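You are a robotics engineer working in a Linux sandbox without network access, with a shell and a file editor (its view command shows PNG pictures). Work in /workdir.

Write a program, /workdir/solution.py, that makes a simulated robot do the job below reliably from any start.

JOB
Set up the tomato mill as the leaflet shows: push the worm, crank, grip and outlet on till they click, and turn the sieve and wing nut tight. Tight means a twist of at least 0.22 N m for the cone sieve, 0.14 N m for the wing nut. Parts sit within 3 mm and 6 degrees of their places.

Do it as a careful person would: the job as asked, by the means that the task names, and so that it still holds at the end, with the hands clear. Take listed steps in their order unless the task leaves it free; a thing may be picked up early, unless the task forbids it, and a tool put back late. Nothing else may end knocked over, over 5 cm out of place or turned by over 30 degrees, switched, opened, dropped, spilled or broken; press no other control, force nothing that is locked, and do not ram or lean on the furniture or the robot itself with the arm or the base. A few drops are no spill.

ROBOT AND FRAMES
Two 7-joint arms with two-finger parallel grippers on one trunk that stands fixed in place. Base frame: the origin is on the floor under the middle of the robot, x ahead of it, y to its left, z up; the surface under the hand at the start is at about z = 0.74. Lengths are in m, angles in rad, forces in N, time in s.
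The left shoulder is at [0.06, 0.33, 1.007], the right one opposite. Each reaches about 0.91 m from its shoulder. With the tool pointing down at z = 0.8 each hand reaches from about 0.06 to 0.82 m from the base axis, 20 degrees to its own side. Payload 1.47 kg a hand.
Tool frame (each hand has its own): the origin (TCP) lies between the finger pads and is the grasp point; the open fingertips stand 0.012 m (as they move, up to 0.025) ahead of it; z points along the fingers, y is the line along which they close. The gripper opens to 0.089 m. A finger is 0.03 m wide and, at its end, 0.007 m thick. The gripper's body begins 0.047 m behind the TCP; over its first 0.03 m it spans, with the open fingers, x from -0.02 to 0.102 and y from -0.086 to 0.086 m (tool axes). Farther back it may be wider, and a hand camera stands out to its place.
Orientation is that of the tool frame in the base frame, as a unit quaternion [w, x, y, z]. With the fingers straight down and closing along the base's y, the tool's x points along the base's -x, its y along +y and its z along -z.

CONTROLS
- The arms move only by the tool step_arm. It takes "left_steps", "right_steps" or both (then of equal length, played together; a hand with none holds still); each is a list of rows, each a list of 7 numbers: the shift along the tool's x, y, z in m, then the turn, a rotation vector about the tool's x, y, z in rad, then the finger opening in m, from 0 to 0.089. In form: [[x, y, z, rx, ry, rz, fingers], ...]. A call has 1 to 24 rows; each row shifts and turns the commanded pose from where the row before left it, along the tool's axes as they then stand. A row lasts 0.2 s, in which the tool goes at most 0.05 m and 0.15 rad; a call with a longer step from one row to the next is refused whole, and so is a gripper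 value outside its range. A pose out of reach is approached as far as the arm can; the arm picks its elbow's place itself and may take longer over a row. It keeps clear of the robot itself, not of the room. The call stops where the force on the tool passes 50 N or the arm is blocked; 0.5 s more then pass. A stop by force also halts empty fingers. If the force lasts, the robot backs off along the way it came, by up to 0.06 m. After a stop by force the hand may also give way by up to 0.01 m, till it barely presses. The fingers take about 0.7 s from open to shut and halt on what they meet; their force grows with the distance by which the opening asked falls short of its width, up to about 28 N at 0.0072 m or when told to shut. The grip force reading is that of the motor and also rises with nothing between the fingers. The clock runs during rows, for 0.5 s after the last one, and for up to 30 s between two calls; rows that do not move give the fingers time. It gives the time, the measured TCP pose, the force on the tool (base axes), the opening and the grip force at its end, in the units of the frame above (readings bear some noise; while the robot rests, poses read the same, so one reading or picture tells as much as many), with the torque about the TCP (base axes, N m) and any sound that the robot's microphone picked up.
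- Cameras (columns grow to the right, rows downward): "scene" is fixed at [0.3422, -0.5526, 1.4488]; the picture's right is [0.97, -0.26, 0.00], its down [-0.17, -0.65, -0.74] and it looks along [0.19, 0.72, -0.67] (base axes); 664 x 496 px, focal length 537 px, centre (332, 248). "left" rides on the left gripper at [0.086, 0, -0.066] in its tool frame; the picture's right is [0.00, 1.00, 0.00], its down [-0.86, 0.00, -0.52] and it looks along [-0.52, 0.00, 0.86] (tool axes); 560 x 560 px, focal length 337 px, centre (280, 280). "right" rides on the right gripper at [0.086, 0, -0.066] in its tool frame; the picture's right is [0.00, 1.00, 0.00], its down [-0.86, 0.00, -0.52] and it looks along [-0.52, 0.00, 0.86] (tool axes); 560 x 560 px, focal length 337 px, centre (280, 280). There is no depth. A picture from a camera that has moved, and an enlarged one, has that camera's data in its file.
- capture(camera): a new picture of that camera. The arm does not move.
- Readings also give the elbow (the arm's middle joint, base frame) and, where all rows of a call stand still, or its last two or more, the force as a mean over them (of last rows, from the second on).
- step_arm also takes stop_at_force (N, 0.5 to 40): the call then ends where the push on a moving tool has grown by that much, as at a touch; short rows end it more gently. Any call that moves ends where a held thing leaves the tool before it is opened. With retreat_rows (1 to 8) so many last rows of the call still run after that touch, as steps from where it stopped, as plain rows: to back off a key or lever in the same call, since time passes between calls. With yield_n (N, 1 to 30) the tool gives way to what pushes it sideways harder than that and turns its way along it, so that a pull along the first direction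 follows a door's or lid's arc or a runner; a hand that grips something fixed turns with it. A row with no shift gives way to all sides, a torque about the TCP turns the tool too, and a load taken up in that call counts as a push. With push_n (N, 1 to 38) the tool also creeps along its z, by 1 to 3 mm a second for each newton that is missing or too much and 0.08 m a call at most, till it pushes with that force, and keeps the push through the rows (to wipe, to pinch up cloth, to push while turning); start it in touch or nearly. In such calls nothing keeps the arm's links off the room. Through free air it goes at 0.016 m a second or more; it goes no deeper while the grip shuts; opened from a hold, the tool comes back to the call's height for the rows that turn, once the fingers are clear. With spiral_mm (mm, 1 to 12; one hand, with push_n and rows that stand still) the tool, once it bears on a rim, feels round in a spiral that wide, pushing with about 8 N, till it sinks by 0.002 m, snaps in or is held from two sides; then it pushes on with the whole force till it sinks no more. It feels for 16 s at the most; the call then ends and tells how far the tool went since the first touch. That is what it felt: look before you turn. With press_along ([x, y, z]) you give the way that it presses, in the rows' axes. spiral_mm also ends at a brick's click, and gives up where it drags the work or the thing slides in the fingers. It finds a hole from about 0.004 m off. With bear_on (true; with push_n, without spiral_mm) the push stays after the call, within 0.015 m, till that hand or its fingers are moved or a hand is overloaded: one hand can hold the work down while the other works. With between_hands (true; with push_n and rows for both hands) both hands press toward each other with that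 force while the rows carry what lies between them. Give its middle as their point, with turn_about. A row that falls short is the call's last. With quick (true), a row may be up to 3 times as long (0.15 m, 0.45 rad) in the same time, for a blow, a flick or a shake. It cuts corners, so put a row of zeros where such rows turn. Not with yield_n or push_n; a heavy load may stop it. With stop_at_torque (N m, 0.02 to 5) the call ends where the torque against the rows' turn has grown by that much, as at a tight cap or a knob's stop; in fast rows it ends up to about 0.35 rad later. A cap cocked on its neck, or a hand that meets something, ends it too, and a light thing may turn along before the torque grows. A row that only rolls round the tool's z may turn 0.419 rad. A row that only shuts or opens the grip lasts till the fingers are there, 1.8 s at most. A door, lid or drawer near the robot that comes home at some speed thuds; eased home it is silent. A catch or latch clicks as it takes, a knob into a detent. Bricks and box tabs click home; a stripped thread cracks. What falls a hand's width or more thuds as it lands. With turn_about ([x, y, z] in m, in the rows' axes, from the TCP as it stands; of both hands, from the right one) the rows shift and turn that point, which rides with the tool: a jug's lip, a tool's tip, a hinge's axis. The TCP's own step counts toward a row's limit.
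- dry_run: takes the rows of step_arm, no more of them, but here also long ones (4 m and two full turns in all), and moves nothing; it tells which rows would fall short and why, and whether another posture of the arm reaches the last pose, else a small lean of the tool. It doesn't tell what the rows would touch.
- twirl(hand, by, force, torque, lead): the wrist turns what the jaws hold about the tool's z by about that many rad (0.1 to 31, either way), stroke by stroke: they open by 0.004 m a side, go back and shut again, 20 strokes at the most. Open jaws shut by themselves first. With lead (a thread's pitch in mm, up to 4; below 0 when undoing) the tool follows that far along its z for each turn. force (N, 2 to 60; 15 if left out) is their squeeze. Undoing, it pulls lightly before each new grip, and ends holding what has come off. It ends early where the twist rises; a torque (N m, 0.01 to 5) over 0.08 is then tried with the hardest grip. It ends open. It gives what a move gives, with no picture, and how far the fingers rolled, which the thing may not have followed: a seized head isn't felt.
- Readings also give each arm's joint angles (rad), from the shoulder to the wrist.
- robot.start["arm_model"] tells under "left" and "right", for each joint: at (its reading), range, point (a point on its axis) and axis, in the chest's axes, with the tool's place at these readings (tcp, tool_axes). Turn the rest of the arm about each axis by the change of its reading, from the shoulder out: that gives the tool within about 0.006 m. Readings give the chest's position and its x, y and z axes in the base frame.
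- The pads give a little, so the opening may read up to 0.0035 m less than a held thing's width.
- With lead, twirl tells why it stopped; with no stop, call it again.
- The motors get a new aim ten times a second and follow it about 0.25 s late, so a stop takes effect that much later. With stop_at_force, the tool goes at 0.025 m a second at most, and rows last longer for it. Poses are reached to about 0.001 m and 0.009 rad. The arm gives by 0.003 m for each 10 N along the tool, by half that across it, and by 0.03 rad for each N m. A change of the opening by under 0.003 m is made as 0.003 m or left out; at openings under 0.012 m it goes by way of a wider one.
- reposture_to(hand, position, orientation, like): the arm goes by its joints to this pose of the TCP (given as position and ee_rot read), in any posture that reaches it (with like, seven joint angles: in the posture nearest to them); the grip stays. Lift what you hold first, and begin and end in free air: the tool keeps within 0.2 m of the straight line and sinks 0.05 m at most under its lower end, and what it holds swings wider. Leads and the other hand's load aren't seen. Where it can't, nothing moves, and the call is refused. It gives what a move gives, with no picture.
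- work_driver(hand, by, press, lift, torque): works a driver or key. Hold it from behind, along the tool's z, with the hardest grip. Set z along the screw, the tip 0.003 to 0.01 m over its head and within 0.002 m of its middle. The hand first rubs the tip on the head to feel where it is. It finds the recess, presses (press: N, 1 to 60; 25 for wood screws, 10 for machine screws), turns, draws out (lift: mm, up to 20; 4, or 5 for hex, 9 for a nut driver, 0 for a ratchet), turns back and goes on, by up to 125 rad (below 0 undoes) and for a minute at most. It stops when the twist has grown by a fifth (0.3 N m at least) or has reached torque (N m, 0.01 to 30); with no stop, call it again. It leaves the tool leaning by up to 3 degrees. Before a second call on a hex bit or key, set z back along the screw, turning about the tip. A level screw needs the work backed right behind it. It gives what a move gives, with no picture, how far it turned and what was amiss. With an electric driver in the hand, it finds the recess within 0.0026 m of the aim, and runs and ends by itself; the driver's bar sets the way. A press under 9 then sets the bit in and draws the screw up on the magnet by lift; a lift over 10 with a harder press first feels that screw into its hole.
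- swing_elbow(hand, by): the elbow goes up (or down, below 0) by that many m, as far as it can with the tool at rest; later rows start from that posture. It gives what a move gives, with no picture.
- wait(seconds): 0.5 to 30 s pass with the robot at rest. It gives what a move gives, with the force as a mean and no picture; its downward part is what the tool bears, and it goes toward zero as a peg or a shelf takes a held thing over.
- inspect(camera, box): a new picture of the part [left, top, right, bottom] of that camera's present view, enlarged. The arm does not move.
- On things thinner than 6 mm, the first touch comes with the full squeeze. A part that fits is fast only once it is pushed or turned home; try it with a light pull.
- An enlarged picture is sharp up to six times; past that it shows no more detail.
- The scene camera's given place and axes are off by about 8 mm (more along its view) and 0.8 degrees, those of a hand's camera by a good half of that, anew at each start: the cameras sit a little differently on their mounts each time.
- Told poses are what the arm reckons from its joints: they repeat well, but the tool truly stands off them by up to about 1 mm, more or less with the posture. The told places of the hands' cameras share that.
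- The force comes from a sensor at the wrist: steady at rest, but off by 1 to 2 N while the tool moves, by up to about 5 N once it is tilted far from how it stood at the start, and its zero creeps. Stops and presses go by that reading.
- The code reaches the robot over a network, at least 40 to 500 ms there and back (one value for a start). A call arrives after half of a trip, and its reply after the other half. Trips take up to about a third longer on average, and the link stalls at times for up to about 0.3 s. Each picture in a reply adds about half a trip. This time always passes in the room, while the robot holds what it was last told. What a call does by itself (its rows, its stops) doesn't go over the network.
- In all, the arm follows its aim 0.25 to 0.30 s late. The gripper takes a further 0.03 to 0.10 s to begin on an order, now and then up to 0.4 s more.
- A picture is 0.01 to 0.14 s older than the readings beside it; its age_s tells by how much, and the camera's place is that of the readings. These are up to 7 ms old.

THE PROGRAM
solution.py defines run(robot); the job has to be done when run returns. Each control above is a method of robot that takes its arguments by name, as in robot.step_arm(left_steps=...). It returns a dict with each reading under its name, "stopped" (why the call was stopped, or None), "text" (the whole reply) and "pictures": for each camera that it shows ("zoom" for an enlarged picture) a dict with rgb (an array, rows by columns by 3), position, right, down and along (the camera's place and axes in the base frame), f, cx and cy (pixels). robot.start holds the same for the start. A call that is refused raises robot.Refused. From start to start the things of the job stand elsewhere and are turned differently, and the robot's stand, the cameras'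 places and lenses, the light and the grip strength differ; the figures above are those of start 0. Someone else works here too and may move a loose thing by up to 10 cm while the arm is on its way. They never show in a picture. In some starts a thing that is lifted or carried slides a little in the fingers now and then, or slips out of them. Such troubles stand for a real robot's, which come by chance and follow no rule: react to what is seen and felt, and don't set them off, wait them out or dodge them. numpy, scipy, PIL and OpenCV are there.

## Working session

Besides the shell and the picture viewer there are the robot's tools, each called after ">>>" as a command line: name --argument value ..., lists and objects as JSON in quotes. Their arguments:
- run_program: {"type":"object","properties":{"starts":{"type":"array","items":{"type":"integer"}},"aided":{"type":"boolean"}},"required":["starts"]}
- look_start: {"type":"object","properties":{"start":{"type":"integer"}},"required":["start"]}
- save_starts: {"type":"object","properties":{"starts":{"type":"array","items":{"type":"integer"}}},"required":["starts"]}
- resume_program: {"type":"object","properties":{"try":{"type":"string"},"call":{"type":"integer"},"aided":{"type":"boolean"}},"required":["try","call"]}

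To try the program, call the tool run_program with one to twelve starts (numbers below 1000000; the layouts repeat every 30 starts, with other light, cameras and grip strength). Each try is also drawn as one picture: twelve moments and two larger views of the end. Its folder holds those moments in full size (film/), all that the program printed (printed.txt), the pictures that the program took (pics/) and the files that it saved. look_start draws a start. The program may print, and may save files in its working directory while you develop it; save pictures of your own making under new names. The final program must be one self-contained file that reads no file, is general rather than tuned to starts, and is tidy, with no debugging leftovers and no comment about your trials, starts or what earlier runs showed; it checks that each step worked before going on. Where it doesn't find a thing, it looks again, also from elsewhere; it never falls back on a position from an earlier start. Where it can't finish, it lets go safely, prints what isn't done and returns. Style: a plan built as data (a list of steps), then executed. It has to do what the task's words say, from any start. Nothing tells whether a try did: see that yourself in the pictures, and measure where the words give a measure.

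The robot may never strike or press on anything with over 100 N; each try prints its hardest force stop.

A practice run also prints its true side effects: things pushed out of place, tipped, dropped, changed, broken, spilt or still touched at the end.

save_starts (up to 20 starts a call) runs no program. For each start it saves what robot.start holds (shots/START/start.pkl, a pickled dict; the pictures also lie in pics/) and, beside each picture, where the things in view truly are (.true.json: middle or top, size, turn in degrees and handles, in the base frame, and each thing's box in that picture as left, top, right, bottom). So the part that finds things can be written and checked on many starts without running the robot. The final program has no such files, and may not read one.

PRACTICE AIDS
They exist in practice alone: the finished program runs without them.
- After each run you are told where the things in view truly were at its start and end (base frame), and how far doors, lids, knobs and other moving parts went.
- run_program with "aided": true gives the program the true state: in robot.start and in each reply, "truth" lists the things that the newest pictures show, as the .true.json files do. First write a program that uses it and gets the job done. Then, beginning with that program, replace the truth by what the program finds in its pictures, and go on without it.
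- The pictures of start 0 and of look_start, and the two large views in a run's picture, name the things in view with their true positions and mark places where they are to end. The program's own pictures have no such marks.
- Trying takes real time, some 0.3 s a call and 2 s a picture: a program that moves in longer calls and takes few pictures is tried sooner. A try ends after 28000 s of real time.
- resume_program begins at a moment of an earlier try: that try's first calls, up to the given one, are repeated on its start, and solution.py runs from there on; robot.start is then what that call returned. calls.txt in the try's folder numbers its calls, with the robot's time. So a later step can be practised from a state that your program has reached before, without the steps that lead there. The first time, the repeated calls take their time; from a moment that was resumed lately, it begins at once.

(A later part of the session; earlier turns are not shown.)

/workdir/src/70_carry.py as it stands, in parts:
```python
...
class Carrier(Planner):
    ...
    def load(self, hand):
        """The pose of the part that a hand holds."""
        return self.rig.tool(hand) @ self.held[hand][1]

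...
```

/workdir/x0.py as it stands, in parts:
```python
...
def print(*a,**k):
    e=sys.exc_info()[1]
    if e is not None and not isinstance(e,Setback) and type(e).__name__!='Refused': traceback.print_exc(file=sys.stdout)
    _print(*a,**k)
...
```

```bash
cd /workdir && cat src/10_frames.py src/20_shapes.py src/25_parts.py src/27_hand.py
```

```text
# ---------------------------------------------------------------- frames

X, Y, Z = np.eye(3)
MM = 0.001
TABLE = 0.74
HANDS = ("left", "right")


def by_score(entry):
    return entry[0]


def in_batches(function, rows, size):
    """What a function gives for many rows, worked out so many at a time to spare memory."""
    return np.concatenate([function(batch) for batch in np.array_split(rows, len(rows) // size + 1)])


def unit(v):
    v = np.asarray(v, float)
    return v / np.maximum(np.linalg.norm(v, axis=-1, keepdims=True), 1e-12)


def pose(position=(0, 0, 0), rotation=np.eye(3)):
    T = np.eye(4)
    T[:3, :3], T[:3, 3] = rotation, position
    return T


def shift(x=0.0, y=0.0, z=0.0):
    return pose((x, y, z))


def turn(vector):
    return pose(rotation=cv2.Rodrigues(np.array(vector, float))[0])


def aimed(position, z, x):
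    """The pose whose z axis is z and whose x axis lies nearest to x."""
    z = unit(z)
    y = unit(np.cross(z, x))
    return pose(position, np.column_stack([np.cross(y, z), y, z]))


def inverse(T):
    return pose(-T[:3, :3].T @ T[:3, 3], T[:3, :3].T)


def apply(T, points):
    return np.asarray(points, float) @ T[:3, :3].T + T[:3, 3]


def twist(six):
    """The pose made of a shift (first three numbers) and a rotation vector."""
    return pose(six[:3]) @ turn(six[3:])


def untwist(T):
    return np.r_[T[:3, 3], Rotation.from_matrix(T[:3, :3]).as_rotvec()]


def apart(A, B):
    """Distance and angle between two poses."""
    step = untwist(inverse(A) @ B)
    return np.linalg.norm(step[:3]), np.linalg.norm(step[3:])


def between(A, B, step, angle):
    """Poses on the straight way from A (left out) to B."""
    distance, turned = apart(A, B)
    count = int(max(1, np.ceil(distance / step), np.ceil(turned / angle)))
    whole = untwist(inverse(A) @ B)
    return [A @ twist(whole * k / count) for k in range(1, count + 1)]


def angle_of(a, b):
    return np.arccos(np.clip(unit(a) @ unit(b), -1, 1))


# ---------------------------------------------------------------- shapes

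def lathe(profile, place=np.eye(4), sides=40):
    """Rings of a turned solid from (radius, height) pairs in mm, counter-clockwise round its section."""
    radius, height = np.array(profile, float).T[:, :, None] * MM
    angle = np.arange(sides) * 2 * np.pi / sides
    return apply(place, np.stack([radius * np.cos(angle), radius * np.sin(angle), height + 0 * angle], -1))


def prism(outline, low, high, place=np.eye(4)):
    """Rings of a counter-clockwise outline in mm, drawn out between two heights."""
    outline = np.array(outline, float)
    middle = outline * 0 + outline.mean(0)
    levels = ((middle, low), (outline, low), (outline, high), (middle, high))
    return apply(place, MM * np.array([np.c_[ring, np.full(len(ring), z)] for ring, z in levels]))


def rounded(half_x, half_y, radius, steps=5):
    corners = []
    for quarter, (sx, sy) in enumerate(((1, 1), (-1, 1), (-1, -1), (1, -1))):
        for angle in (quarter + np.linspace(0, 1, steps)) * np.pi / 2:
            corners.append((sx * (half_x - radius) + radius * np.cos(angle),
                            sy * (half_y - radius) + radius * np.sin(angle)))
    return np.array(corners)


class Shape:
    """A mesh made of stacks of rings; smooth ones have no creases. It tells which edges a camera sees."""

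    def __init__(self, *solids, smooth=()):
        edges, triangles, solids = [], [], (*smooth, *solids)
        for rings in solids:
            a, d = rings[:-1], rings[1:]
            b, c = np.roll(a, -1, 1), np.roll(d, -1, 1)
            normal = unit(np.cross(c - a, d - b) / MM ** 2)
            edges.append(np.stack([a, b, normal, np.roll(normal, 1, 0)], 2).reshape(-1, 4, 3))
            edges.append(np.stack([a, d, normal, np.roll(normal, 1, 1)], 2).reshape(-1, 4, 3))
            triangles += [np.stack(corners, 2).reshape(-1, 3, 3) for corners in ((a, b, c), (a, c, d))]
        creased = np.concatenate([np.full(len(run), k >= 2 * len(smooth)) for k, run in enumerate(edges)])
        edges, triangles = np.concatenate(edges), np.concatenate(triangles)
        real = np.linalg.norm(edges[:, 1] - edges[:, 0], axis=1) > 1e-7
        self.start, self.end, self.side_a, self.side_b = edges[real].transpose(1, 0, 2)
        self.planes = [(side * (self.start + self.end) / 2).sum(1) for side in (self.side_a, self.side_b)]
        self.sharp = creased[real] & ((self.side_a * self.side_b).sum(1) < 0.8)
        normals = np.cross(triangles[:, 1] - triangles[:, 0], triangles[:, 2] - triangles[:, 0])
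        area = np.linalg.norm(normals, axis=1) / 2
        real = area > 1e-12
        self.triangles, self.normals, self.areas = triangles[real], unit(normals[real]), area[real]
        self.heights = (self.normals * self.triangles[:, 0]).sum(1)
        self.corners = np.concatenate([rings.reshape(-1, 3) for rings in solids])
        self.middle = (self.corners.min(0) + self.corners.max(0)) / 2
        self.radius = np.linalg.norm(self.corners - self.middle, axis=1).max()
        self.skin, self.dots = self.surface(int(self.areas.sum() / (2.5 * MM) ** 2)), self.surface(16)

    def front(self, T):
        """The triangles that face a camera, in the camera's frame; T is the shape's pose in it."""
        facing = self.normals @ inverse(T)[:3, 3] > self.heights
        return apply(T, self.triangles[facing].reshape(-1, 3)).reshape(-1, 3, 3)

    def outline(self, eye, count):
        """Points on the edges as seen from eye, hidden or not: edge, place on it, normal, is it a contour."""
        front_a, front_b = self.side_a @ eye > self.planes[0], self.side_b @ eye > self.planes[1]
        contour = front_a != front_b
        edges = np.flatnonzero(contour | self.sharp & front_a)
        ray = unit((self.start[edges] + self.end[edges]) / 2 - eye)
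        across = np.cross(self.end[edges] - self.start[edges], ray)
        outward = self.side_a[edges] + self.side_b[edges]
        outward -= ray * (outward * ray).sum(1, keepdims=True)
        across *= np.where((across * outward).sum(1, keepdims=True) < 0, -1, 1)
        normal = unit(np.where(self.sharp[edges, None], across, outward))
        length = (across * normal).sum(1) + 1e-12
        reached = np.cumsum(length)
        marks = (np.arange(count) + 0.5) * reached[-1] / count
        on = np.searchsorted(reached, marks)
        return edges[on], 1 - (reached[on] - marks) / length[on], normal[on], contour[edges[on]]

    def on_edges(self, edge, part):
        return self.start[edge] + part[:, None] * (self.end - self.start)[edge]

    def surface(self, count):
        """Points spread evenly over the surface."""
        reached = np.cumsum(self.areas)
        face = np.searchsorted(reached, (np.arange(count) + 0.5) * reached[-1] / count)
        weights = np.random.default_rng(0).dirichlet((1, 1, 1), count)
        return (self.triangles[face] * weights[:, :, None]).sum(1)

    def nearest(self):
        """A grid round the shape that holds the nearest surface point: its corner, its step, the grid."""
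        step = max(0.0025, self.radius / 50)
        corner = self.corners.min(0) - 0.04
        grid = np.full((*((self.corners.max(0) + 0.04 - corner) / step).astype(int), 3), np.nan, np.float32)
        grid[tuple(((self.skin - corner) / step).astype(int).T)] = self.skin
        cells = ndimage.distance_transform_edt(np.isnan(grid[..., 0]), return_distances=False, return_indices=True)
        return corner, step, grid[tuple(cells)]

    def distance(self, points):
        corner, step, grid = self.nearest
        cells = np.clip(((points - corner) / step).astype(int), 0, np.array(grid.shape[:3]) - 1)
        return np.linalg.norm(points - grid[tuple(cells.T)], axis=1) - 0.0005


def hidden(points, triangles, slack=1.2 * MM):
    """Which points lie behind one of the triangles; all in a camera's frame."""
    triangles = triangles[functools.reduce(np.minimum, triangles[:, :, 2].T) > 0.01]
    spot = (points[:, :2] / points[:, 2:]).astype(np.float32)
    flat = (triangles[:, :, :2] / triangles[:, :, 2:]).astype(np.float32)
    corners = np.ascontiguousarray(flat.transpose(1, 2, 0))
    (left, top), (right, bottom), x, y = corners.min(0), corners.max(0), spot[:, :1], spot[:, 1:]
    point, face = np.divmod(np.flatnonzero((x > left) & (x < right) & (y > top) & (y < bottom)), max(len(flat), 1))
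    arms = flat[face] - spot[point, None]
    first, second = np.roll(arms, -1, 1), np.roll(arms, -2, 1)
    share = first[..., 0] * second[..., 1] - first[..., 1] * second[..., 0]
    inside = (share > 0).all(1) | (share < 0).all(1)
    point, face, share = point[inside], face[inside], share[inside]
    depth = share.sum(1) / (share / triangles[face, :, 2]).sum(1)
    covered = np.zeros(len(points), bool)
    covered[point[depth < points[point, 2] - slack]] = True
    return covered


# ---------------------------------------------------------------- the mill and its parts
# The mill's frame lies where the axes of barrel and throat cross: y along the barrel to its mouth, z up.
# A part's frame has z along its axis; each part goes to its seat against its own z. Sizes are in mm.

AXIS_HEIGHT = 0.130
MILL = Shape(
    lathe([(6.4, -46), (14, -46), (14, -38), (26, -38), (26, -33), (28, -33), (28, -26), (26, -26), (26, 37.2),
           (28, 37.2), (28, 43), (26, 43), (26, 56), (21.2, 56), (21.2, -32), (6.4, -32), (6.4, -46)],
          aimed((0, 0, 0), Y, Z)),
    lathe([(17.6, 18), (22.5, 10), (22.5, 55), (19, 55), (17.6, 53), (17.6, 18)]),
    lathe([(0, -122.6), (26, -122.6), (14, -110), (12, -42), (16, -26), (0, -26)], shift(y=0.006)),
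    prism(rounded(42.6, 39, 1.5, 3), -130, -122.6, shift(y=0.006)))
LEAFLET = Shape(prism([(0, -210), (2, -210), (2, 210), (0, 210)], 0, 297, shift(z=0.006) @ turn(Y * np.pi / 6)))
WORM_REST = Shape(prism(rounded(50, 24, 1, 2), 0, 4),
                  *[prism([(8, 4), (24, 4), (24, 16), (20, 21.5)], low, low + 14, aimed((0, 0, 0), side * X, side * Y))
                    for side in (1, -1) for low in (-41, 27)])


def worm_shape():
    z = np.linspace(61.8, 232.5, 150)[:, None]
    round_it = np.arange(16) * 2 * np.pi / 16
    angle = round_it + 2 * np.pi * (z - 62) / 20
    crest, core = np.interp(z, (147.5, 233), (20.55, 10.9)), np.interp(z, (147.5, 233), (12.3, 6.5))
    radius = core + (crest - core) * (0.5 + 0.5 * np.cos(round_it)) ** 1.9
    rings = np.stack([radius * np.cos(angle), radius * np.sin(angle), z + 0 * angle], -1) * MM
    shaft = (0, 0), (3.1, 0), (3.9, 0.8), (3.9, 15.4), (5.2, 15.4), (6, 16.2), (6, 62)
    worm = Shape(lathe([*shaft, (0, 62)], sides=24), smooth=[np.concatenate([rings[:1] * Z, rings, rings[-1:] * Z])])
    # The hands keep clear of wherever its flights may be.
    worm.skin = turned_shape(*shaft, (20.5, 62), (20.5, 147.5), (13, 234.5), (0, 234.5)).skin
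    return worm


def crank_shape():
    return Shape(lathe([(6.3, 0), (12.5, 0), (12.5, 20), (6.3, 20), (6.3, 0)]),
                 prism([(10, -7), (80, -7), (80, 7), (10, 7)], 8.2, 15.8),
                 lathe([(0, 4.5), (12.5, 4.5), (12.5, 19.5), (4, 19.5), (4, 49.2), (3.2, 50), (0, 50)], shift(0.09)))


def nut_shape():
    wing = [(9.8, 3.6), (21, 10.9), (21, 22.9), (19, 24.7), (14.3, 24.7), (12.2, 22.9), (9.15, 13.8)]
    return Shape(lathe([(4.3, 0), (10, 0), (10, 13.8), (4.3, 13.8), (4.3, 0)]),
                 *[prism(wing, -2, 2, aimed((0, 0, 0), -side * Y, side * X)) for side in (1, -1)])


def dish_shape():
    levels = ((5.4, 0, 16), (1.8, 1.5, 16), (0, 5.6, 16), (0, 34.6, 16), (1.4, 36, 14.6), (2.7, 36, 13.3),
              (4.1, 34.6, 11.9), (4.6, 4, 11.4))
    rings = [np.c_[rounded(42.8 - inset, 57.9 - inset, corner), np.full(20, z)] for inset, z, corner in levels]
    return Shape(smooth=[MM * np.array([rings[0] * Z, *rings, rings[-1] * Z])])


def pusher_shape():
    profile = [(0, 0), (11, 0), (13.2, 2.2), (13.2, 27), (17.6, 27), (19, 28.4), (19, 33.8), (17.6, 35.2), (11, 35.2),
               (9, 68.2), (14, 90.5), (14, 106.9), (12.1, 110.1), (7.3, 112.3), (0, 113)]
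    return Shape(smooth=[lathe(profile)])


def turned_shape(*profile):
    return Shape(lathe(profile + profile[:1] * (profile[0][0] > 0)))


def dome(radius, top):
    """The rounded end of a wooden part."""
    return (radius, top - 6), (radius - 0.8, top - 3), (radius - 3, top - 0.8), (radius - 6, top), (0, top)


def seat(y, z, along, across=-Z):
    return aimed((0, y * MM, z * MM), along, across)


@dataclass(eq=False)
class Part:
    name: str
    shape: Shape
    colour: tuple       # red against green and green against blue, beside the counter's
    seat: np.ndarray    # its pose on the mill
    travel: float       # how far it slides to its seat
    sides: int          # how often it looks the same in a turn about its axis; 0 if it is round
    ups: tuple          # the directions that can point up where it rests, the usual one first
    proud: float = 0.0  # how far it stands off its seat until it is made fast
    turns: float = 0.0  # the length of its thread
    twist: float = 0.0  # the torque at which it counts as tight


STEEL, WHITE, RED, WOOD = (-0.01, -0.01), (0.015, 0.04), (0.77, 0.08), (0.14, 0.21)
BRASS, GREEN = (0.105, 0.3), (-0.115, 0.12)
WORM = Part("worm", worm_shape(), WHITE, seat(-91.3, 0, Y), 0.1473, 0, (-X,), proud=0.0012)
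BUSH = Part("bush", turned_shape((7.4, 0), (14, 0), (14, 10), (7.4, 10), (6.4, 9), (6.4, 1)),
            BRASS, seat(-46, 0, -Y), 0.0453, 0, (Z, X))
CRANK = Part("crank", crank_shape(), STEEL, seat(-56.3, 0, -Y), 0.035, 1, (Y, -Y, Z - 0.05 * X), proud=0.0012)
NUT = Part("wing nut", nut_shape(), STEEL, seat(-76.6, 0, -Y), 0.0147, 2, (Z, Y), proud=0.0038, turns=3, twist=0.14)
GRIP = Part("grip", turned_shape((0, 30), (4.3, 30), (4.3, 0), (10, 0), (12.5, 31), *dome(12.5, 57)),
            WOOD, seat(-76.4, -90, -Y), 0.030, 0, (Z, X + 0.08 * Z, -Z), proud=0.0012)
SIEVE = Part("sieve", turned_shape((26.4, 0), (29.7, 0), (29.7, 12), (24, 12), (24, 16), (14.8, 98), (14.5, 109),
                                   (11.8, 109), (21.2, 16), (21.2, 9), (26.4, 9)),
             STEEL, seat(47.6, 0, Y), 0.093, 0, (Z, X - 0.157 * Z), proud=0.003, turns=0.5, twist=0.22)
OUTLET = Part("outlet", turned_shape((15.3, 0), (18.5, 0), (18.5, 21.5), (21, 38), (17.5, 38), (15.3, 21.5)),
              RED, seat(146.5, 0, Y), 0.010, 0, (Z, X + 0.066 * Z, -Z), proud=0.0012)
HOPPER = Part("hopper", turned_shape((14.4, 0), (17.2, 0), (17.2, 14), (20.5, 14), (61.3, 55.5), (61.3, 76),
                                     (58.3, 76), (58.3, 58), (22, 22), (14.4, 22)),
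              RED, seat(0, 37.4, Z, X), 0.0176, 0, (Z, X + 0.795 * Z, -Z))
PUSHER = Part("pusher", pusher_shape(), WOOD, seat(0, 31.5, Z, X), 0.082, 0, (Z, X - 0.07 * Z))
DISH = Part("dish", dish_shape(), WHITE, seat(102.7, -130, Z, Y), 0.0, 2, (Z,))
CUP = Part("cup", turned_shape((0, 0), (25, 0), (28.1, 45.2), (27, 46), (25.1, 46), (22.5, 4), (0, 4)),
           GREEN, seat(187.7, -130, Z, X), 0.0, 0, (Z, X + 0.077 * Z, -Z))
PARTS = (HOPPER, OUTLET, CUP, PUSHER, GRIP, BUSH, SIEVE, DISH, WORM, CRANK, NUT)


def resting(part, up, height=None):
    """The part's pose where it rests with its middle over the origin; its z axis leans toward x."""
    T = inverse(aimed((0, 0, 0), up, X if abs(unit(up)[2]) > 0.9 else Z))
    middle = apply(T, part.shape.middle)
    lift = -apply(T, part.shape.corners)[:, 2].min() if height is None else height - middle[2]
    return shift(-middle[0], -middle[1], TABLE + lift) @ T


def rests_of(part, usual):
    """The poses in which to look for a part: as it is laid out, or any way that it can come to lie."""
    lying = [resting(part, up) for up in part.ups[:1 if usual else None]]
    if part is WORM:
        lying = [resting(part, -X, 0.026 if usual else 0.022)]
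    if part is NUT and not usual:
        lying += [resting(part, Y + 0.3 * side * X) for side in (1, -1)]
    rests = []
    for T in lying:
        upright = abs(T[2, 2]) > 0.99
        sides = part.sides if upright else 1
        count = int(2 * np.pi * np.clip(part.shape.radius, 0.03, 0.06) / (0.007 * sides)) if sides else 1
        rests += [turn(Z * 2 * np.pi * k / (count * max(sides, 1))) @ T for k in range(count)]
    return rests


# ---------------------------------------------------------------- the gripper and its camera

CAMERA = aimed((0.0864, 0, -0.0667), (-0.517, 0, 0.856), Y)
OPEN = 0.089


def fingertip(gap):
    """How far the fingertips stand ahead of the TCP; they swing on 55 mm links."""
    return np.sqrt(0.055 ** 2 - (gap / 2 - 0.009) ** 2) - 0.03004


@functools.lru_cache(maxsize=None)
def fingers(gap):
    """Pads, plates and ribs of both fingers in the tool's frame."""
    solids = []
    for side in (1, -1):
        tip = aimed((0, side * gap / 2, fingertip(gap)), side * Y, -side * X)
        solids += [prism(rounded(14.75, 19, 3) - (0, 20.75), 0.2, 2.2, tip),
                   prism(rounded(16, 20, 4) - (0, 20.55), 2.2, 7.1, tip),
                   prism(rounded(8.2, 22, 5.8) - (0, 31), 7.1, 14, tip)]
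    return Shape(*solids)


@functools.lru_cache(maxsize=None)
def knuckles(gap):
    """The rest of the gripper that its camera sees, drawn generously."""
    y, z = gap / 2 / MM, fingertip(gap) / MM
    return Shape(prism(rounded(24, 86, 8), -100, -45),
                 *[prism(rounded(17, 14, 3) + (0, side * (y + 13)), -50, z - 38) for side in (1, -1)],
                 *[prism(rounded(12, 24, 3) + (0, side * (y + 20)), -50, z - 46) for side in (1, -1)])
```

```bash
cd /workdir && cat src/[0-9]*.py | cmp - solution.py && echo same && grep -n "def shut" solution.py && grep -n "lost its load" solution.py && python -c "
import solution; print('import ok', hasattr(solution,'run'))" && ls runs | tail -3
```

```text
same
1211:    def shut(self, hand):
2020:        """Opens the fingers and draws the hand straight back, unless it has lost its load in free air."""
import ok True
075_start78
075_start79
075_start80
```

>>> run_program --starts '[81,82,83,84,85,89,90,91,92,93]'

```text
start 81: the program ran to its end; ended at 1306 s after 680 calls; force stops 0; side effects: none; picture: runs/076_start81/film.png
truly, at the start (base frame, m): brass bush middle [0.398, 0.037, 0.745], turned 41.0 degrees; red hopper middle [0.453, 0.575, 0.778], turned 97.0 degrees; beech pusher middle [0.607, 0.121, 0.796], turned 170.0 degrees; sauce dish middle [0.657, 0.587, 0.758], turned 55.0 degrees; skin cup middle [0.691, 0.331, 0.763], turned 34.0 degrees; white worm middle [0.429, 0.346, 0.766], turned 89.0 degrees; cone sieve middle [0.534, 0.427, 0.794], turned -97.0 degrees; skin outlet middle [0.654, 0.433, 0.759], turned -113.0 degrees; mill crank middle [0.437, 0.106, 0.752], turned -4.0 degrees; wing nut middle [0.475, 0.041, 0.753], turned -158.0 degrees; crank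 grip middle [0.584, 0.35, 0.768], turned -127.0 degrees; oak stave middle [0.545, -0.049, 0.801], turned -180.0 degrees; oak stave middle [0.545, -0.101, 0.801], turned -180.0 degrees; oak stave middle [0.585, -0.049, 0.801], turned -180.0 degrees; strainer disc middle [0.44, -0.065, 0.752], turned 90.0 degrees; oak stave middle [0.585, -0.101, 0.801], turned -180.0 degrees
truly, at the end (base frame, m): red hopper middle [0.65, 0.219, 0.945], turned 51.0 degrees; beech pusher middle [0.65, 0.219, 0.958], turned -99.0 degrees; sauce dish middle [0.65, 0.321, 0.758], turned -90.0 degrees; skin cup middle [0.65, 0.406, 0.763], turned 0.0 degrees; cone sieve middle [0.65, 0.32, 0.87], turned -180.0 degrees; skin outlet middle [0.65, 0.384, 0.87], turned 0.0 degrees; mill crank middle [0.65, 0.138, 0.825], turned 1.0 degrees; wing nut middle [0.65, 0.13, 0.87], turned 0.0 degrees; crank grip middle [0.651, 0.114, 0.78], turned 0.0 degrees; oak stave middle [0.545, -0.101, 0.801], turned -180.0 degrees; oak stave middle [0.545, -0.049, 0.801], turned -180.0 degrees; oak spacer middle [0.425, -0.17, 0.755], turned 90.0 degrees; oak stave middle [0.585, -0.101, 0.801], turned -180.0 degrees; oak stave middle [0.585, -0.049, 0.801], turned -180.0 degrees; strainer disc middle [0.44, -0.065, 0.752], turned 90.0 degrees; worm rest middle [0.428, 0.335, 0.751], turned -91.0 degrees
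push the grip on till it clicks: the right arm stopped on its way: stopped (right hand): the held thing left the tool; the commanded pose is now the measured one
set the dish under the sieve: a part has been moved
The tomato mill is set up.

start 82: the program ran to its end; ended at 1614 s after 712 calls; force stops 0; side effects: none; picture: runs/076_start82/film.png
truly, at the start (base frame, m): brass bush middle [0.538, 0.147, 0.745], turned -62.0 degrees; red hopper middle [0.47, 0.55, 0.778], turned 3.0 degrees; beech pusher middle [0.511, 0.206, 0.796], turned 171.0 degrees; sauce dish middle [0.615, 0.509, 0.758], turned -93.0 degrees; skin cup middle [0.656, 0.355, 0.763], turned 115.0 degrees; white worm middle [0.363, 0.288, 0.766], turned 89.0 degrees; cone sieve middle [0.486, 0.431, 0.794], turned -18.0 degrees; skin outlet middle [0.497, 0.274, 0.759], turned 133.0 degrees; mill crank middle [0.467, 0.043, 0.752], turned 1.0 degrees; wing nut middle [0.567, 0.038, 0.753], turned -61.0 degrees; crank grip middle [0.687, 0.19, 0.768], turned 134.0 degrees; worm rest middle [0.363, 0.277, 0.751], turned -91.0 degrees; oak stave middle [0.495, -0.099, 0.801], turned -180.0 degrees
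truly, at the end (base frame, m): brass bush middle [0.6, 0.118, 0.87], turned -180.0 degrees; red hopper middle [0.6, 0.169, 0.945], turned -11.0 degrees; beech pusher middle [0.601, 0.169, 0.958], turned -159.0 degrees; sauce dish middle [0.6, 0.271, 0.758], turned -89.0 degrees; skin cup middle [0.601, 0.356, 0.763], turned 145.0 degrees; cone sieve middle [0.6, 0.271, 0.87], turned -180.0 degrees; skin outlet middle [0.6, 0.334, 0.87], turned -180.0 degrees; mill crank middle [0.6, 0.088, 0.825], turned 179.0 degrees; wing nut middle [0.6, 0.08, 0.87], turned -180.0 degrees; crank grip middle [0.6, 0.064, 0.78], turned 0.0 degrees; oak stave middle [0.495, -0.151, 0.801], turned -180.0 degrees; oak stave middle [0.495, -0.099, 0.801], turned -180.0 degrees; oak stave middle [0.535, -0.151, 0.801], turned -180.0 degrees; oak spacer middle [0.375, -0.22, 0.755], turned 90.0 degrees; worm rest middle [0.363, 0.277, 0.751], turned -91.0 degrees; strainer disc middle [0.39, -0.115, 0.752], turned 90.0 degrees
push the outlet on till it clicks: the fingers did not close on the outlet
The tomato mill is set up.

start 83: the program ran to its end; ended at 1430 s after 693 calls; force stops 0; side effects: none; picture: runs/076_start83/film.png
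truly, at the start (base frame, m): brass bush middle [0.51, -0.193, 0.745], turned -155.0 degrees; red hopper middle [0.368, 0.379, 0.778], turned -28.0 degrees; beech pusher middle [0.454, -0.009, 0.796], turned 19.0 degrees; sauce dish middle [0.568, 0.414, 0.758], turned -71.0 degrees; skin cup middle [0.529, 0.297, 0.763], turned 103.0 degrees; white worm middle [0.368, 0.136, 0.766], turned 93.0 degrees; cone sieve middle [0.453, 0.194, 0.794], turned 114.0 degrees; skin outlet middle [0.589, 0.213, 0.759], turned 15.0 degrees; mill crank middle [0.347, -0.049, 0.752], turned 28.0 degrees; wing nut middle [0.538, 0.111, 0.753], turned -118.0 degrees; crank grip middle [0.443, -0.101, 0.768], turned -98.0 degrees; oak stave middle [0.445, -0.249, 0.801], turned -180.0 degrees; oak stave middle [0.485, -0.249, 0.801], turned -180.0 degrees; oak stave middle [0.445, -0.301, 0.801], turned -180.0 degrees; oak stave middle [0.525, -0.249, 0.801], turned -180.0 degrees; oak stave middle [0.485, -0.301, 0.801], turned -180.0 degrees
truly, at the end (base frame, m): brass bush middle [0.55, -0.032, 0.87], turned -180.0 degrees; red hopper middle [0.55, 0.019, 0.945], turned -146.0 degrees; beech pusher middle [0.55, 0.019, 0.958], turned 5.0 degrees; sauce dish middle [0.551, 0.121, 0.758], turned -89.0 degrees; skin cup middle [0.551, 0.206, 0.763], turned 74.0 degrees; cone sieve middle [0.55, 0.121, 0.87], turned 0.0 degrees; skin outlet middle [0.55, 0.184, 0.87], turned -180.0 degrees; mill crank middle [0.55, -0.062, 0.825], turned 2.0 degrees; wing nut middle [0.55, -0.07, 0.87], turned 0.0 degrees; crank grip middle [0.55, -0.086, 0.78], turned -180.0 degrees; oak stave middle [0.445, -0.301, 0.801], turned -180.0 degrees; oak stave middle [0.445, -0.249, 0.801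], turned -180.0 degrees; oak stave middle [0.485, -0.301, 0.801], turned -180.0 degrees; oak stave middle [0.485, -0.249, 0.801], turned -180.0 degrees; oak stave middle [0.525, -0.301, 0.801], turned -180.0 degrees; oak spacer middle [0.325, -0.37, 0.755], turned 90.0 degrees
push the outlet on till it clicks: the outlet would not go on as it sat in the fingers
The tomato mill is set up.

start 84: the program ran to its end; ended at 1175 s after 631 calls; force stops 0; side effects: none; picture: runs/076_start84/film.png
truly, at the start (base frame, m): brass bush middle [0.429, 0.081, 0.745], turned -36.0 degrees; red hopper middle [0.487, 0.63, 0.778], turned 84.0 degrees; beech pusher middle [0.65, 0.38, 0.796], turned 94.0 degrees; sauce dish middle [0.684, 0.673, 0.758], turned 104.0 degrees; skin cup middle [0.812, 0.578, 0.763], turned 159.0 degrees; white worm middle [0.452, 0.391, 0.766], turned 93.0 degrees; cone sieve middle [0.685, 0.471, 0.794], turned 64.0 degrees; skin outlet middle [0.588, 0.371, 0.759], turned -78.0 degrees; mill crank middle [0.516, 0.22, 0.752], turned -2.0 degrees; wing nut middle [0.584, 0.295, 0.753], turned -49.0 degrees; crank grip middle [0.553, 0.106, 0.768], turned 170.0 degrees; worm rest middle [0.453, 0.381, 0.751], turned -87.0 degrees; oak stave middle [0.595, 0.001, 0.801], turned -180.0 degrees; oak stave middle [0.595, -0.051, 0.801], turned -180.0 degrees; oak spacer middle [0.475, -0.12, 0.755], turned 90.0 degrees; strainer disc middle [0.49, -0.015, 0.752], turned 90.0 degrees
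truly, at the end (base frame, m): brass bush middle [0.7, 0.218, 0.87], turned 0.0 degrees; red hopper middle [0.699, 0.269, 0.945], turned 67.0 degrees; beech pusher middle [0.699, 0.27, 0.958], turned 49.0 degrees; sauce dish middle [0.7, 0.371, 0.758], turned 91.0 degrees; skin cup middle [0.7, 0.456, 0.763], turned 114.0 degrees; cone sieve middle [0.7, 0.371, 0.87], turned 0.0 degrees; skin outlet middle [0.7, 0.434, 0.87], turned 0.0 degrees; mill crank middle [0.7, 0.188, 0.825], turned 0.0 degrees; wing nut middle [0.7, 0.18, 0.87], turned 0.0 degrees; crank grip middle [0.701, 0.164, 0.78], turned -180.0 degrees; strainer disc middle [0.49, -0.015, 0.752], turned 90.0 degrees; oak spacer middle [0.475, -0.12, 0.755], turned 90.0 degrees; oak stave middle [0.595, 0.001, 0.801], turned -180.0 degrees; oak stave middle [0.595, -0.051, 0.801], turned -180.0 degrees; oak stave middle [0.635, 0.001, 0.801], turned -180.0 degrees; oak stave middle [0.635, -0.051, 0.801], turned -180.0 degrees
The tomato mill is set up.

start 85: the program ran to its end; ended at 1138 s after 629 calls; force stops 0; side effects: none; picture: runs/076_start85/film.png
truly, at the start (base frame, m): brass bush middle [0.573, 0.175, 0.745], turned -37.0 degrees; red hopper middle [0.432, 0.503, 0.778], turned -92.0 degrees; beech pusher middle [0.586, 0.27, 0.796], turned -120.0 degrees; sauce dish middle [0.604, 0.51, 0.758], turned 79.0 degrees; skin cup middle [0.691, 0.222, 0.763], turned -3.0 degrees; white worm middle [0.409, 0.281, 0.766], turned 82.0 degrees; cone sieve middle [0.507, 0.38, 0.794], turned -103.0 degrees; skin outlet middle [0.506, 0.22, 0.759], turned -129.0 degrees; mill crank middle [0.468, 0.096, 0.752], turned -24.0 degrees; wing nut middle [0.654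, 0.033, 0.753], turned -129.0 degrees; crank grip middle [0.492, -0.051, 0.768], turned 139.0 degrees; oak stave middle [0.545, -0.149, 0.801], turned -180.0 degrees; oak stave middle [0.585, -0.149, 0.801], turned -180.0 degrees; oak stave middle [0.545, -0.201, 0.801], turned -180.0 degrees; worm rest middle [0.408, 0.27, 0.751], turned -98.0 degrees; oak stave middle [0.625, -0.149, 0.801], turned -180.0 degrees
truly, at the end (base frame, m): brass bush middle [0.65, 0.068, 0.87], turned 180.0 degrees; red hopper middle [0.65, 0.119, 0.945], turned -140.0 degrees; beech pusher middle [0.65, 0.12, 0.958], turned -105.0 degrees; sauce dish middle [0.65, 0.221, 0.758], turned 89.0 degrees; skin cup middle [0.65, 0.307, 0.763], turned -33.0 degrees; cone sieve middle [0.65, 0.22, 0.87], turned -180.0 degrees; skin outlet middle [0.65, 0.284, 0.87], turned 180.0 degrees; mill crank middle [0.65, 0.038, 0.825], turned 178.0 degrees; wing nut middle [0.65, 0.03, 0.87], turned 0.0 degrees; crank grip middle [0.65, 0.014, 0.78], turned 180.0 degrees; oak stave middle [0.545, -0.201, 0.801], turned -180.0 degrees; oak stave middle [0.545, -0.149, 0.801], turned -180.0 degrees; oak spacer middle [0.425, -0.27, 0.755], turned 90.0 degrees; oak stave middle [0.585, -0.201, 0.801], turned -180.0 degrees; oak stave middle [0.585, -0.149, 0.801], turned -180.0 degrees; strainer disc middle [0.44, -0.165, 0.752], turned 90.0 degrees
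The tomato mill is set up.

start 89: the program ran to its end; ended at 1090 s after 582 calls; force stops 0; side effects: none; picture: runs/076_start89/film.png
truly, at the start (base frame, m): brass bush middle [0.244, -0.12, 0.745], turned -85.0 degrees; red hopper middle [0.293, 0.455, 0.778], turned -61.0 degrees; beech pusher middle [0.457, 0.286, 0.796], turned -65.0 degrees; sauce dish middle [0.595, 0.226, 0.758], turned 180.0 degrees; skin cup middle [0.584, 0.422, 0.763], turned 60.0 degrees; white worm middle [0.264, 0.2, 0.766], turned 94.0 degrees; cone sieve middle [0.454, 0.465, 0.794], turned -34.0 degrees; skin outlet middle [0.426, 0.205, 0.759], turned -66.0 degrees; mill crank middle [0.298, -0.032, 0.752], turned 3.0 degrees; wing nut middle [0.463, -0.107, 0.753], turned -177.0 degrees; crank grip middle [0.396, 0.019, 0.768], turned -129.0 degrees; oak stave middle [0.395, -0.199, 0.801], turned -180.0 degrees; oak stave middle [0.435, -0.199, 0.801], turned -180.0 degrees; oak stave middle [0.475, -0.199, 0.801], turned -180.0 degrees; oak stave middle [0.515, -0.199, 0.801], turned -180.0 degrees; oak stave middle [0.395, -0.251, 0.801], turned -180.0 degrees
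truly, at the end (base frame, m): brass bush middle [0.5, 0.018, 0.87], turned 180.0 degrees; red hopper middle [0.5, 0.069, 0.945], turned 167.0 degrees; beech pusher middle [0.501, 0.069, 0.958], turned -170.0 degrees; sauce dish middle [0.5, 0.172, 0.758], turned -90.0 degrees; skin cup middle [0.501, 0.257, 0.763], turned -16.0 degrees; cone sieve middle [0.5, 0.171, 0.87], turned -180.0 degrees; skin outlet middle [0.5, 0.234, 0.87], turned 0.0 degrees; mill crank middle [0.501, -0.012, 0.825], turned 0.0 degrees; wing nut middle [0.5, -0.02, 0.87], turned 0.0 degrees; crank grip middle [0.502, -0.036, 0.78], turned -180.0 degrees; oak stave middle [0.395, -0.251, 0.801], turned -180.0 degrees; oak stave middle [0.395, -0.199, 0.801], turned -180.0 degrees; oak stave middle [0.435, -0.251, 0.801], turned -180.0 degrees; oak stave middle [0.435, -0.199, 0.801], turned -180.0 degrees; oak stave middle [0.475, -0.251, 0.801], turned -180.0 degrees; oak stave middle [0.475, -0.199, 0.801], turned -180.0 degrees
The tomato mill is set up.

start 90: the program ran to its end; ended at 1350 s after 626 calls; force stops 0; side effects: none; picture: runs/076_start90/film.png
truly, at the start (base frame, m): brass bush middle [0.642, -0.152, 0.745], turned -152.0 degrees; red hopper middle [0.436, 0.39, 0.778], turned 28.0 degrees; beech pusher middle [0.498, -0.118, 0.796], turned 177.0 degrees; sauce dish middle [0.657, 0.298, 0.758], turned 63.0 degrees; skin cup middle [0.721, 0.121, 0.763], turned 150.0 degrees; white worm middle [0.431, 0.171, 0.766], turned 88.0 degrees; cone sieve middle [0.515, 0.238, 0.794], turned 110.0 degrees; skin outlet middle [0.631, 0.141, 0.759], turned -26.0 degrees; mill crank middle [0.501, -0.019, 0.752], turned -9.0 degrees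; wing nut middle [0.377, -0.178, 0.753], turned 72.0 degrees; crank grip middle [0.706, -0.129, 0.768], turned -20.0 degrees; worm rest middle [0.43, 0.16, 0.751], turned -92.0 degrees; oak stave middle [0.545, -0.249, 0.801], turned -180.0 degrees; oak stave middle [0.545, -0.301, 0.801], turned -180.0 degrees; oak stave middle [0.585, -0.249, 0.801], turned -180.0 degrees
truly, at the end (base frame, m): brass bush middle [0.65, -0.032, 0.87], turned -180.0 degrees; red hopper middle [0.65, 0.019, 0.945], turned -125.0 degrees; beech pusher middle [0.651, 0.019, 0.958], turned 178.0 degrees; sauce dish middle [0.649, 0.121, 0.758], turned 90.0 degrees; skin cup middle [0.651, 0.207, 0.763], turned 73.0 degrees; cone sieve middle [0.65, 0.121, 0.87], turned 0.0 degrees; skin outlet middle [0.65, 0.184, 0.87], turned -180.0 degrees; mill crank middle [0.651, -0.062, 0.825], turned 0.0 degrees; wing nut middle [0.65, -0.07, 0.87], turned -180.0 degrees; crank grip middle [0.652, -0.086, 0.78], turned -180.0 degrees; oak stave middle [0.545, -0.301, 0.801], turned -180.0 degrees; oak spacer middle [0.425, -0.37, 0.755], turned 90.0 degrees; strainer disc middle [0.44, -0.265, 0.752], turned 90.0 degrees; oak stave middle [0.585, -0.249, 0.801], turned -180.0 degrees; oak stave middle [0.625, -0.301, 0.801], turned -180.0 degrees; oak stave middle [0.625, -0.249, 0.801], turned -180.0 degrees
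The tomato mill is set up.

start 91: the program ran to its end; ended at 1026 s after 585 calls; force stops 0; side effects: none; picture: runs/076_start91/film.png
truly, at the start (base frame, m): brass bush middle [0.59, 0.159, 0.745], turned -16.0 degrees; red hopper middle [0.447, 0.643, 0.778], turned 162.0 degrees; beech pusher middle [0.48, 0.334, 0.796], turned 136.0 degrees; sauce dish middle [0.671, 0.673, 0.758], turned 100.0 degrees; skin cup middle [0.458, 0.255, 0.763], turned 5.0 degrees; white worm middle [0.397, 0.427, 0.766], turned 87.0 degrees; cone sieve middle [0.639, 0.543, 0.794], turned 164.0 degrees; skin outlet middle [0.72, 0.403, 0.759], turned 152.0 degrees; mill crank middle [0.494, 0.12, 0.752], turned 34.0 degrees; wing nut middle [0.345, 0.188, 0.753], turned 12.0 degrees; crank grip middle [0.718, 0.319, 0.768], turned 68.0 degrees; oak stave middle [0.495, 0.001, 0.801], turned -180.0 degrees; worm rest middle [0.397, 0.417, 0.751], turned -93.0 degrees; oak stave middle [0.495, -0.051, 0.801], turned -180.0 degrees; oak stave middle [0.535, 0.001, 0.801], turned -180.0 degrees; oak stave middle [0.535, -0.051, 0.801], turned -180.0 degrees
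truly, at the end (base frame, m): brass bush middle [0.6, 0.218, 0.87], turned -180.0 degrees; red hopper middle [0.6, 0.27, 0.945], turned 70.0 degrees; beech pusher middle [0.601, 0.27, 0.958], turned 180.0 degrees; sauce dish middle [0.6, 0.371, 0.758], turned 90.0 degrees; skin cup middle [0.6, 0.457, 0.763], turned 36.0 degrees; cone sieve middle [0.6, 0.371, 0.87], turned 0.0 degrees; skin outlet middle [0.6, 0.434, 0.87], turned 0.0 degrees; mill crank middle [0.6, 0.188, 0.825], turned 179.0 degrees; wing nut middle [0.6, 0.18, 0.87], turned 0.0 degrees; crank grip middle [0.599, 0.164, 0.78], turned -180.0 degrees; oak stave middle [0.495, -0.051, 0.801], turned -180.0 degrees; oak stave middle [0.495, 0.001, 0.801], turned -180.0 degrees; oak stave middle [0.535, -0.051, 0.801], turned -180.0 degrees; worm rest middle [0.397, 0.417, 0.751], turned -93.0 degrees; oak stave middle [0.535, 0.001, 0.801], turned -180.0 degrees; oak spacer middle [0.375, -0.12, 0.755], turned 90.0 degrees
The tomato mill is set up.

start 92: the program ran to its end; ended at 1337 s after 631 calls; force stops 0; side effects: none; picture: runs/076_start92/film.png
truly, at the start (base frame, m): brass bush middle [0.71, 0.117, 0.745], turned 73.0 degrees; red hopper middle [0.427, 0.629, 0.778], turned -71.0 degrees; beech pusher middle [0.637, 0.107, 0.796], turned -113.0 degrees; sauce dish middle [0.711, 0.556, 0.758], turned -45.0 degrees; skin cup middle [0.543, 0.343, 0.763], turned 157.0 degrees; white worm middle [0.398, 0.385, 0.766], turned 87.0 degrees; cone sieve middle [0.505, 0.458, 0.794], turned -178.0 degrees; skin outlet middle [0.668, 0.374, 0.759], turned -119.0 degrees; mill crank middle [0.527, 0.253, 0.752], turned 6.0 degrees; wing nut middle [0.539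, 0.155, 0.753], turned 41.0 degrees; crank grip middle [0.445, 0.115, 0.768], turned 44.0 degrees; oak stave middle [0.545, -0.049, 0.801], turned -180.0 degrees; oak stave middle [0.545, -0.101, 0.801], turned -180.0 degrees; oak stave middle [0.585, -0.049, 0.801], turned -180.0 degrees; worm rest middle [0.397, 0.374, 0.751], turned -93.0 degrees; oak stave middle [0.585, -0.101, 0.801], turned -180.0 degrees
truly, at the end (base frame, m): brass bush middle [0.65, 0.168, 0.87], turned 0.0 degrees; red hopper middle [0.649, 0.219, 0.945], turned -147.0 degrees; beech pusher middle [0.649, 0.219, 0.958], turned -173.0 degrees; sauce dish middle [0.65, 0.322, 0.758], turned 91.0 degrees; skin cup middle [0.65, 0.406, 0.763], turned 172.0 degrees; cone sieve middle [0.65, 0.321, 0.87], turned 0.0 degrees; skin outlet middle [0.65, 0.384, 0.87], turned 0.0 degrees; mill crank middle [0.65, 0.138, 0.825], turned 1.0 degrees; wing nut middle [0.65, 0.13, 0.87], turned 0.0 degrees; crank grip middle [0.65, 0.114, 0.78], turned 0.0 degrees; oak stave middle [0.545, -0.101, 0.801], turned -180.0 degrees; oak stave middle [0.545, -0.049, 0.801], turned -180.0 degrees; worm rest middle [0.397, 0.374, 0.751], turned -92.0 degrees; oak stave middle [0.585, -0.101, 0.801], turned -180.0 degrees; oak spacer middle [0.425, -0.17, 0.755], turned 90.0 degrees; oak stave middle [0.585, -0.049, 0.801], turned -180.0 degrees
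The tomato mill is set up.

start 93: the program ran to its end; ended at 1149 s after 643 calls; force stops 0; side effects: none; picture: runs/076_start93/film.png
truly, at the start (base frame, m): brass bush middle [0.436, -0.072, 0.745], turned 92.0 degrees; red hopper middle [0.343, 0.476, 0.778], turned -11.0 degrees; beech pusher middle [0.522, 0.015, 0.796], turned 153.0 degrees; sauce dish middle [0.599, 0.465, 0.758], turned -171.0 degrees; skin cup middle [0.434, 0.276, 0.763], turned 142.0 degrees; white worm middle [0.304, 0.24, 0.766], turned 101.0 degrees; cone sieve middle [0.558, 0.265, 0.794], turned 69.0 degrees; skin outlet middle [0.643, 0.266, 0.759], turned -108.0 degrees; mill crank middle [0.347, 0.07, 0.752], turned -11.0 degrees; wing nut middle [0.614, -0.054, 0.753], turned 153.0 degrees; crank grip middle [0.417, 0.146, 0.768], turned 33.0 degrees; oak stave middle [0.445, -0.149, 0.801], turned -180.0 degrees; oak stave middle [0.485, -0.149, 0.801], turned -180.0 degrees; oak stave middle [0.445, -0.201, 0.801], turned -180.0 degrees; oak stave middle [0.525, -0.149, 0.801], turned -180.0 degrees; oak stave middle [0.485, -0.201, 0.801], turned -180.0 degrees
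truly, at the end (base frame, m): brass bush middle [0.55, 0.068, 0.87], turned -180.0 degrees; red hopper middle [0.55, 0.119, 0.945], turned -131.0 degrees; beech pusher middle [0.551, 0.119, 0.958], turned 123.0 degrees; sauce dish middle [0.549, 0.222, 0.758], turned 90.0 degrees; skin cup middle [0.55, 0.306, 0.763], turned 173.0 degrees; cone sieve middle [0.55, 0.22, 0.87], turned 0.0 degrees; skin outlet middle [0.55, 0.284, 0.87], turned 0.0 degrees; mill crank middle [0.551, 0.038, 0.825], turned 0.0 degrees; wing nut middle [0.55, 0.03, 0.87], turned 0.0 degrees; crank grip middle [0.551, 0.014, 0.78], turned 0.0 degrees; oak stave middle [0.445, -0.201, 0.801], turned -180.0 degrees; oak stave middle [0.445, -0.149, 0.801], turned -180.0 degrees; oak stave middle [0.485, -0.201, 0.801], turned -180.0 degrees; oak stave middle [0.485, -0.149, 0.801], turned -180.0 degrees; oak stave middle [0.525, -0.201, 0.801], turned -180.0 degrees; oak stave middle [0.525, -0.149, 0.801], turned -180.0 degrees
The tomato mill is set up.
```

```bash
cd /workdir && cp -r src src_076 && ls runs/076_start81 runs/076_start81/film && ls runs/076_start81/pics | wc -l && head -c 1500 runs/076_start81/printed.txt; echo; sed -n '200,206p' runs/076_start81/calls.txt | cut -c1-300; grep -c -i -E "click|snap" runs/076_*/calls.txt
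```

```text
runs/076_start81:
calls.txt
film
film.png
pics
printed.txt
solution.py

runs/076_start81/film:
00_0s.png
01_36s.png
02_106s.png
03_151s.png
04_214s.png
05_305s.png
06_422s.png
07_586s.png
08_836s.png
09_981s.png
10_1144s.png
11_1306s.png
332
push the grip on till it clicks: the right arm stopped on its way: stopped (right hand): the held thing left the tool; the commanded pose is now the measured one
set the dish under the sieve: a part has been moved
The tomato mill is set up.

200 383.9 s reposture_to
201 385.1 s wait
202 385.2 s inspect
203 387.6 s step_arm
204 389.0 s reposture_to
205 390.1 s reposture_to
206 391.3 s reposture_to
runs/076_start81/calls.txt:0
runs/076_start82/calls.txt:0
runs/076_start83/calls.txt:0
runs/076_start84/calls.txt:0
runs/076_start85/calls.txt:0
runs/076_start89/calls.txt:0
runs/076_start90/calls.txt:0
runs/076_start91/calls.txt:0
runs/076_start92/calls.txt:0
runs/076_start93/calls.txt:0
```

View /workdir/runs/076_start81/film.png

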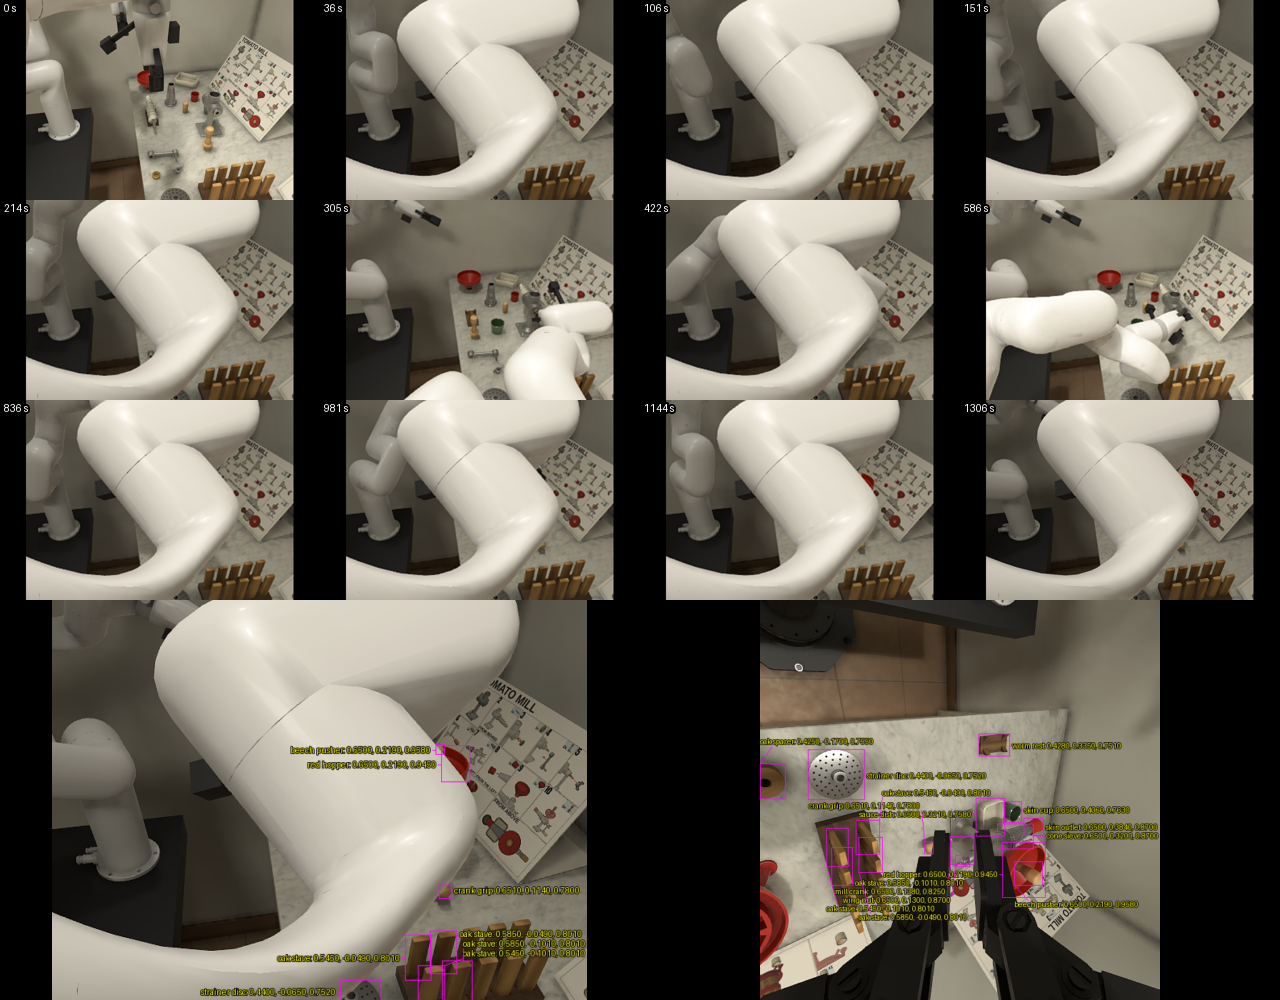

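```bash
cd /workdir && ls runs/076_start81/pics | head -6; cat runs/076_start81/pics/$(ls runs/076_start81/pics | grep json | sed -n 60p) | head -c 600; echo; cat > t54.py <<'EOF'
import glob, json, numpy as np
from PIL import Image, ImageDraw
mills={81:(.65,.219),82:(.6,.169),83:(.55,.019),84:(.7,.269),85:(.65,.119),89:(.5,.069),90:(.65,.019),91:(.6,.269),92:(.65,.219),93:(.55,.119)}
out=Image.new('RGB',(5*300,2*300))
for k,(s,(x,y)) in enumerate(mills.items()):
    p=np.array([x,y-.066,.87]); best=None
    for f in sorted(glob.glob(f'runs/076_start{s}/pics/*.json')):
        if 'true' in f: continue
        j=json.load(open(f)); d=p-np.array(j['position'])
        z=d@np.array(j['along'])
        if z<.05: continue
        u=j['cx']+j['f']*(d@np.array(j['right']))/z; v=j['cy']+j['f']*(d@np.array(j['down']))/z
        im=Image.open(f[:-5]+'.png'); r=j['f']*.05/z
        if .3*r<u<im.width-.3*r and .3*r<v<im.height-.3*r and r>90 and abs(d[1])/np.linalg.norm(d)<.8: best=(f,u,v,r)
    f,u,v,r=best
    im=Image.open(f[:-5]+'.png').crop((int(u-r),int(v-r),int(u+r),int(v+r))).resize((300,300))
    ImageDraw.Draw(im).text((4,4),f'{s} {f.split("/")[-1][:-5]}',fill=(255,255,0))
    out.paste(im,(k%5*300,k//5*300))
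out.save('v/final_hubs.png')
EOF
python t54.py
```

```text
000_left.json
000_left.png
000_right.json
000_right.png
000_scene.json
000_scene.png
{"position": [0.6113, 0.1036, 0.9527], "right": [0.0055, 1.0, -0.0043], "down": [0.8559, -0.0025, 0.5171], "along": [0.5171, -0.0065, -0.8559], "f": 462.8, "cx": 329.4, "cy": 175.7, "age_s": 0.03}
```

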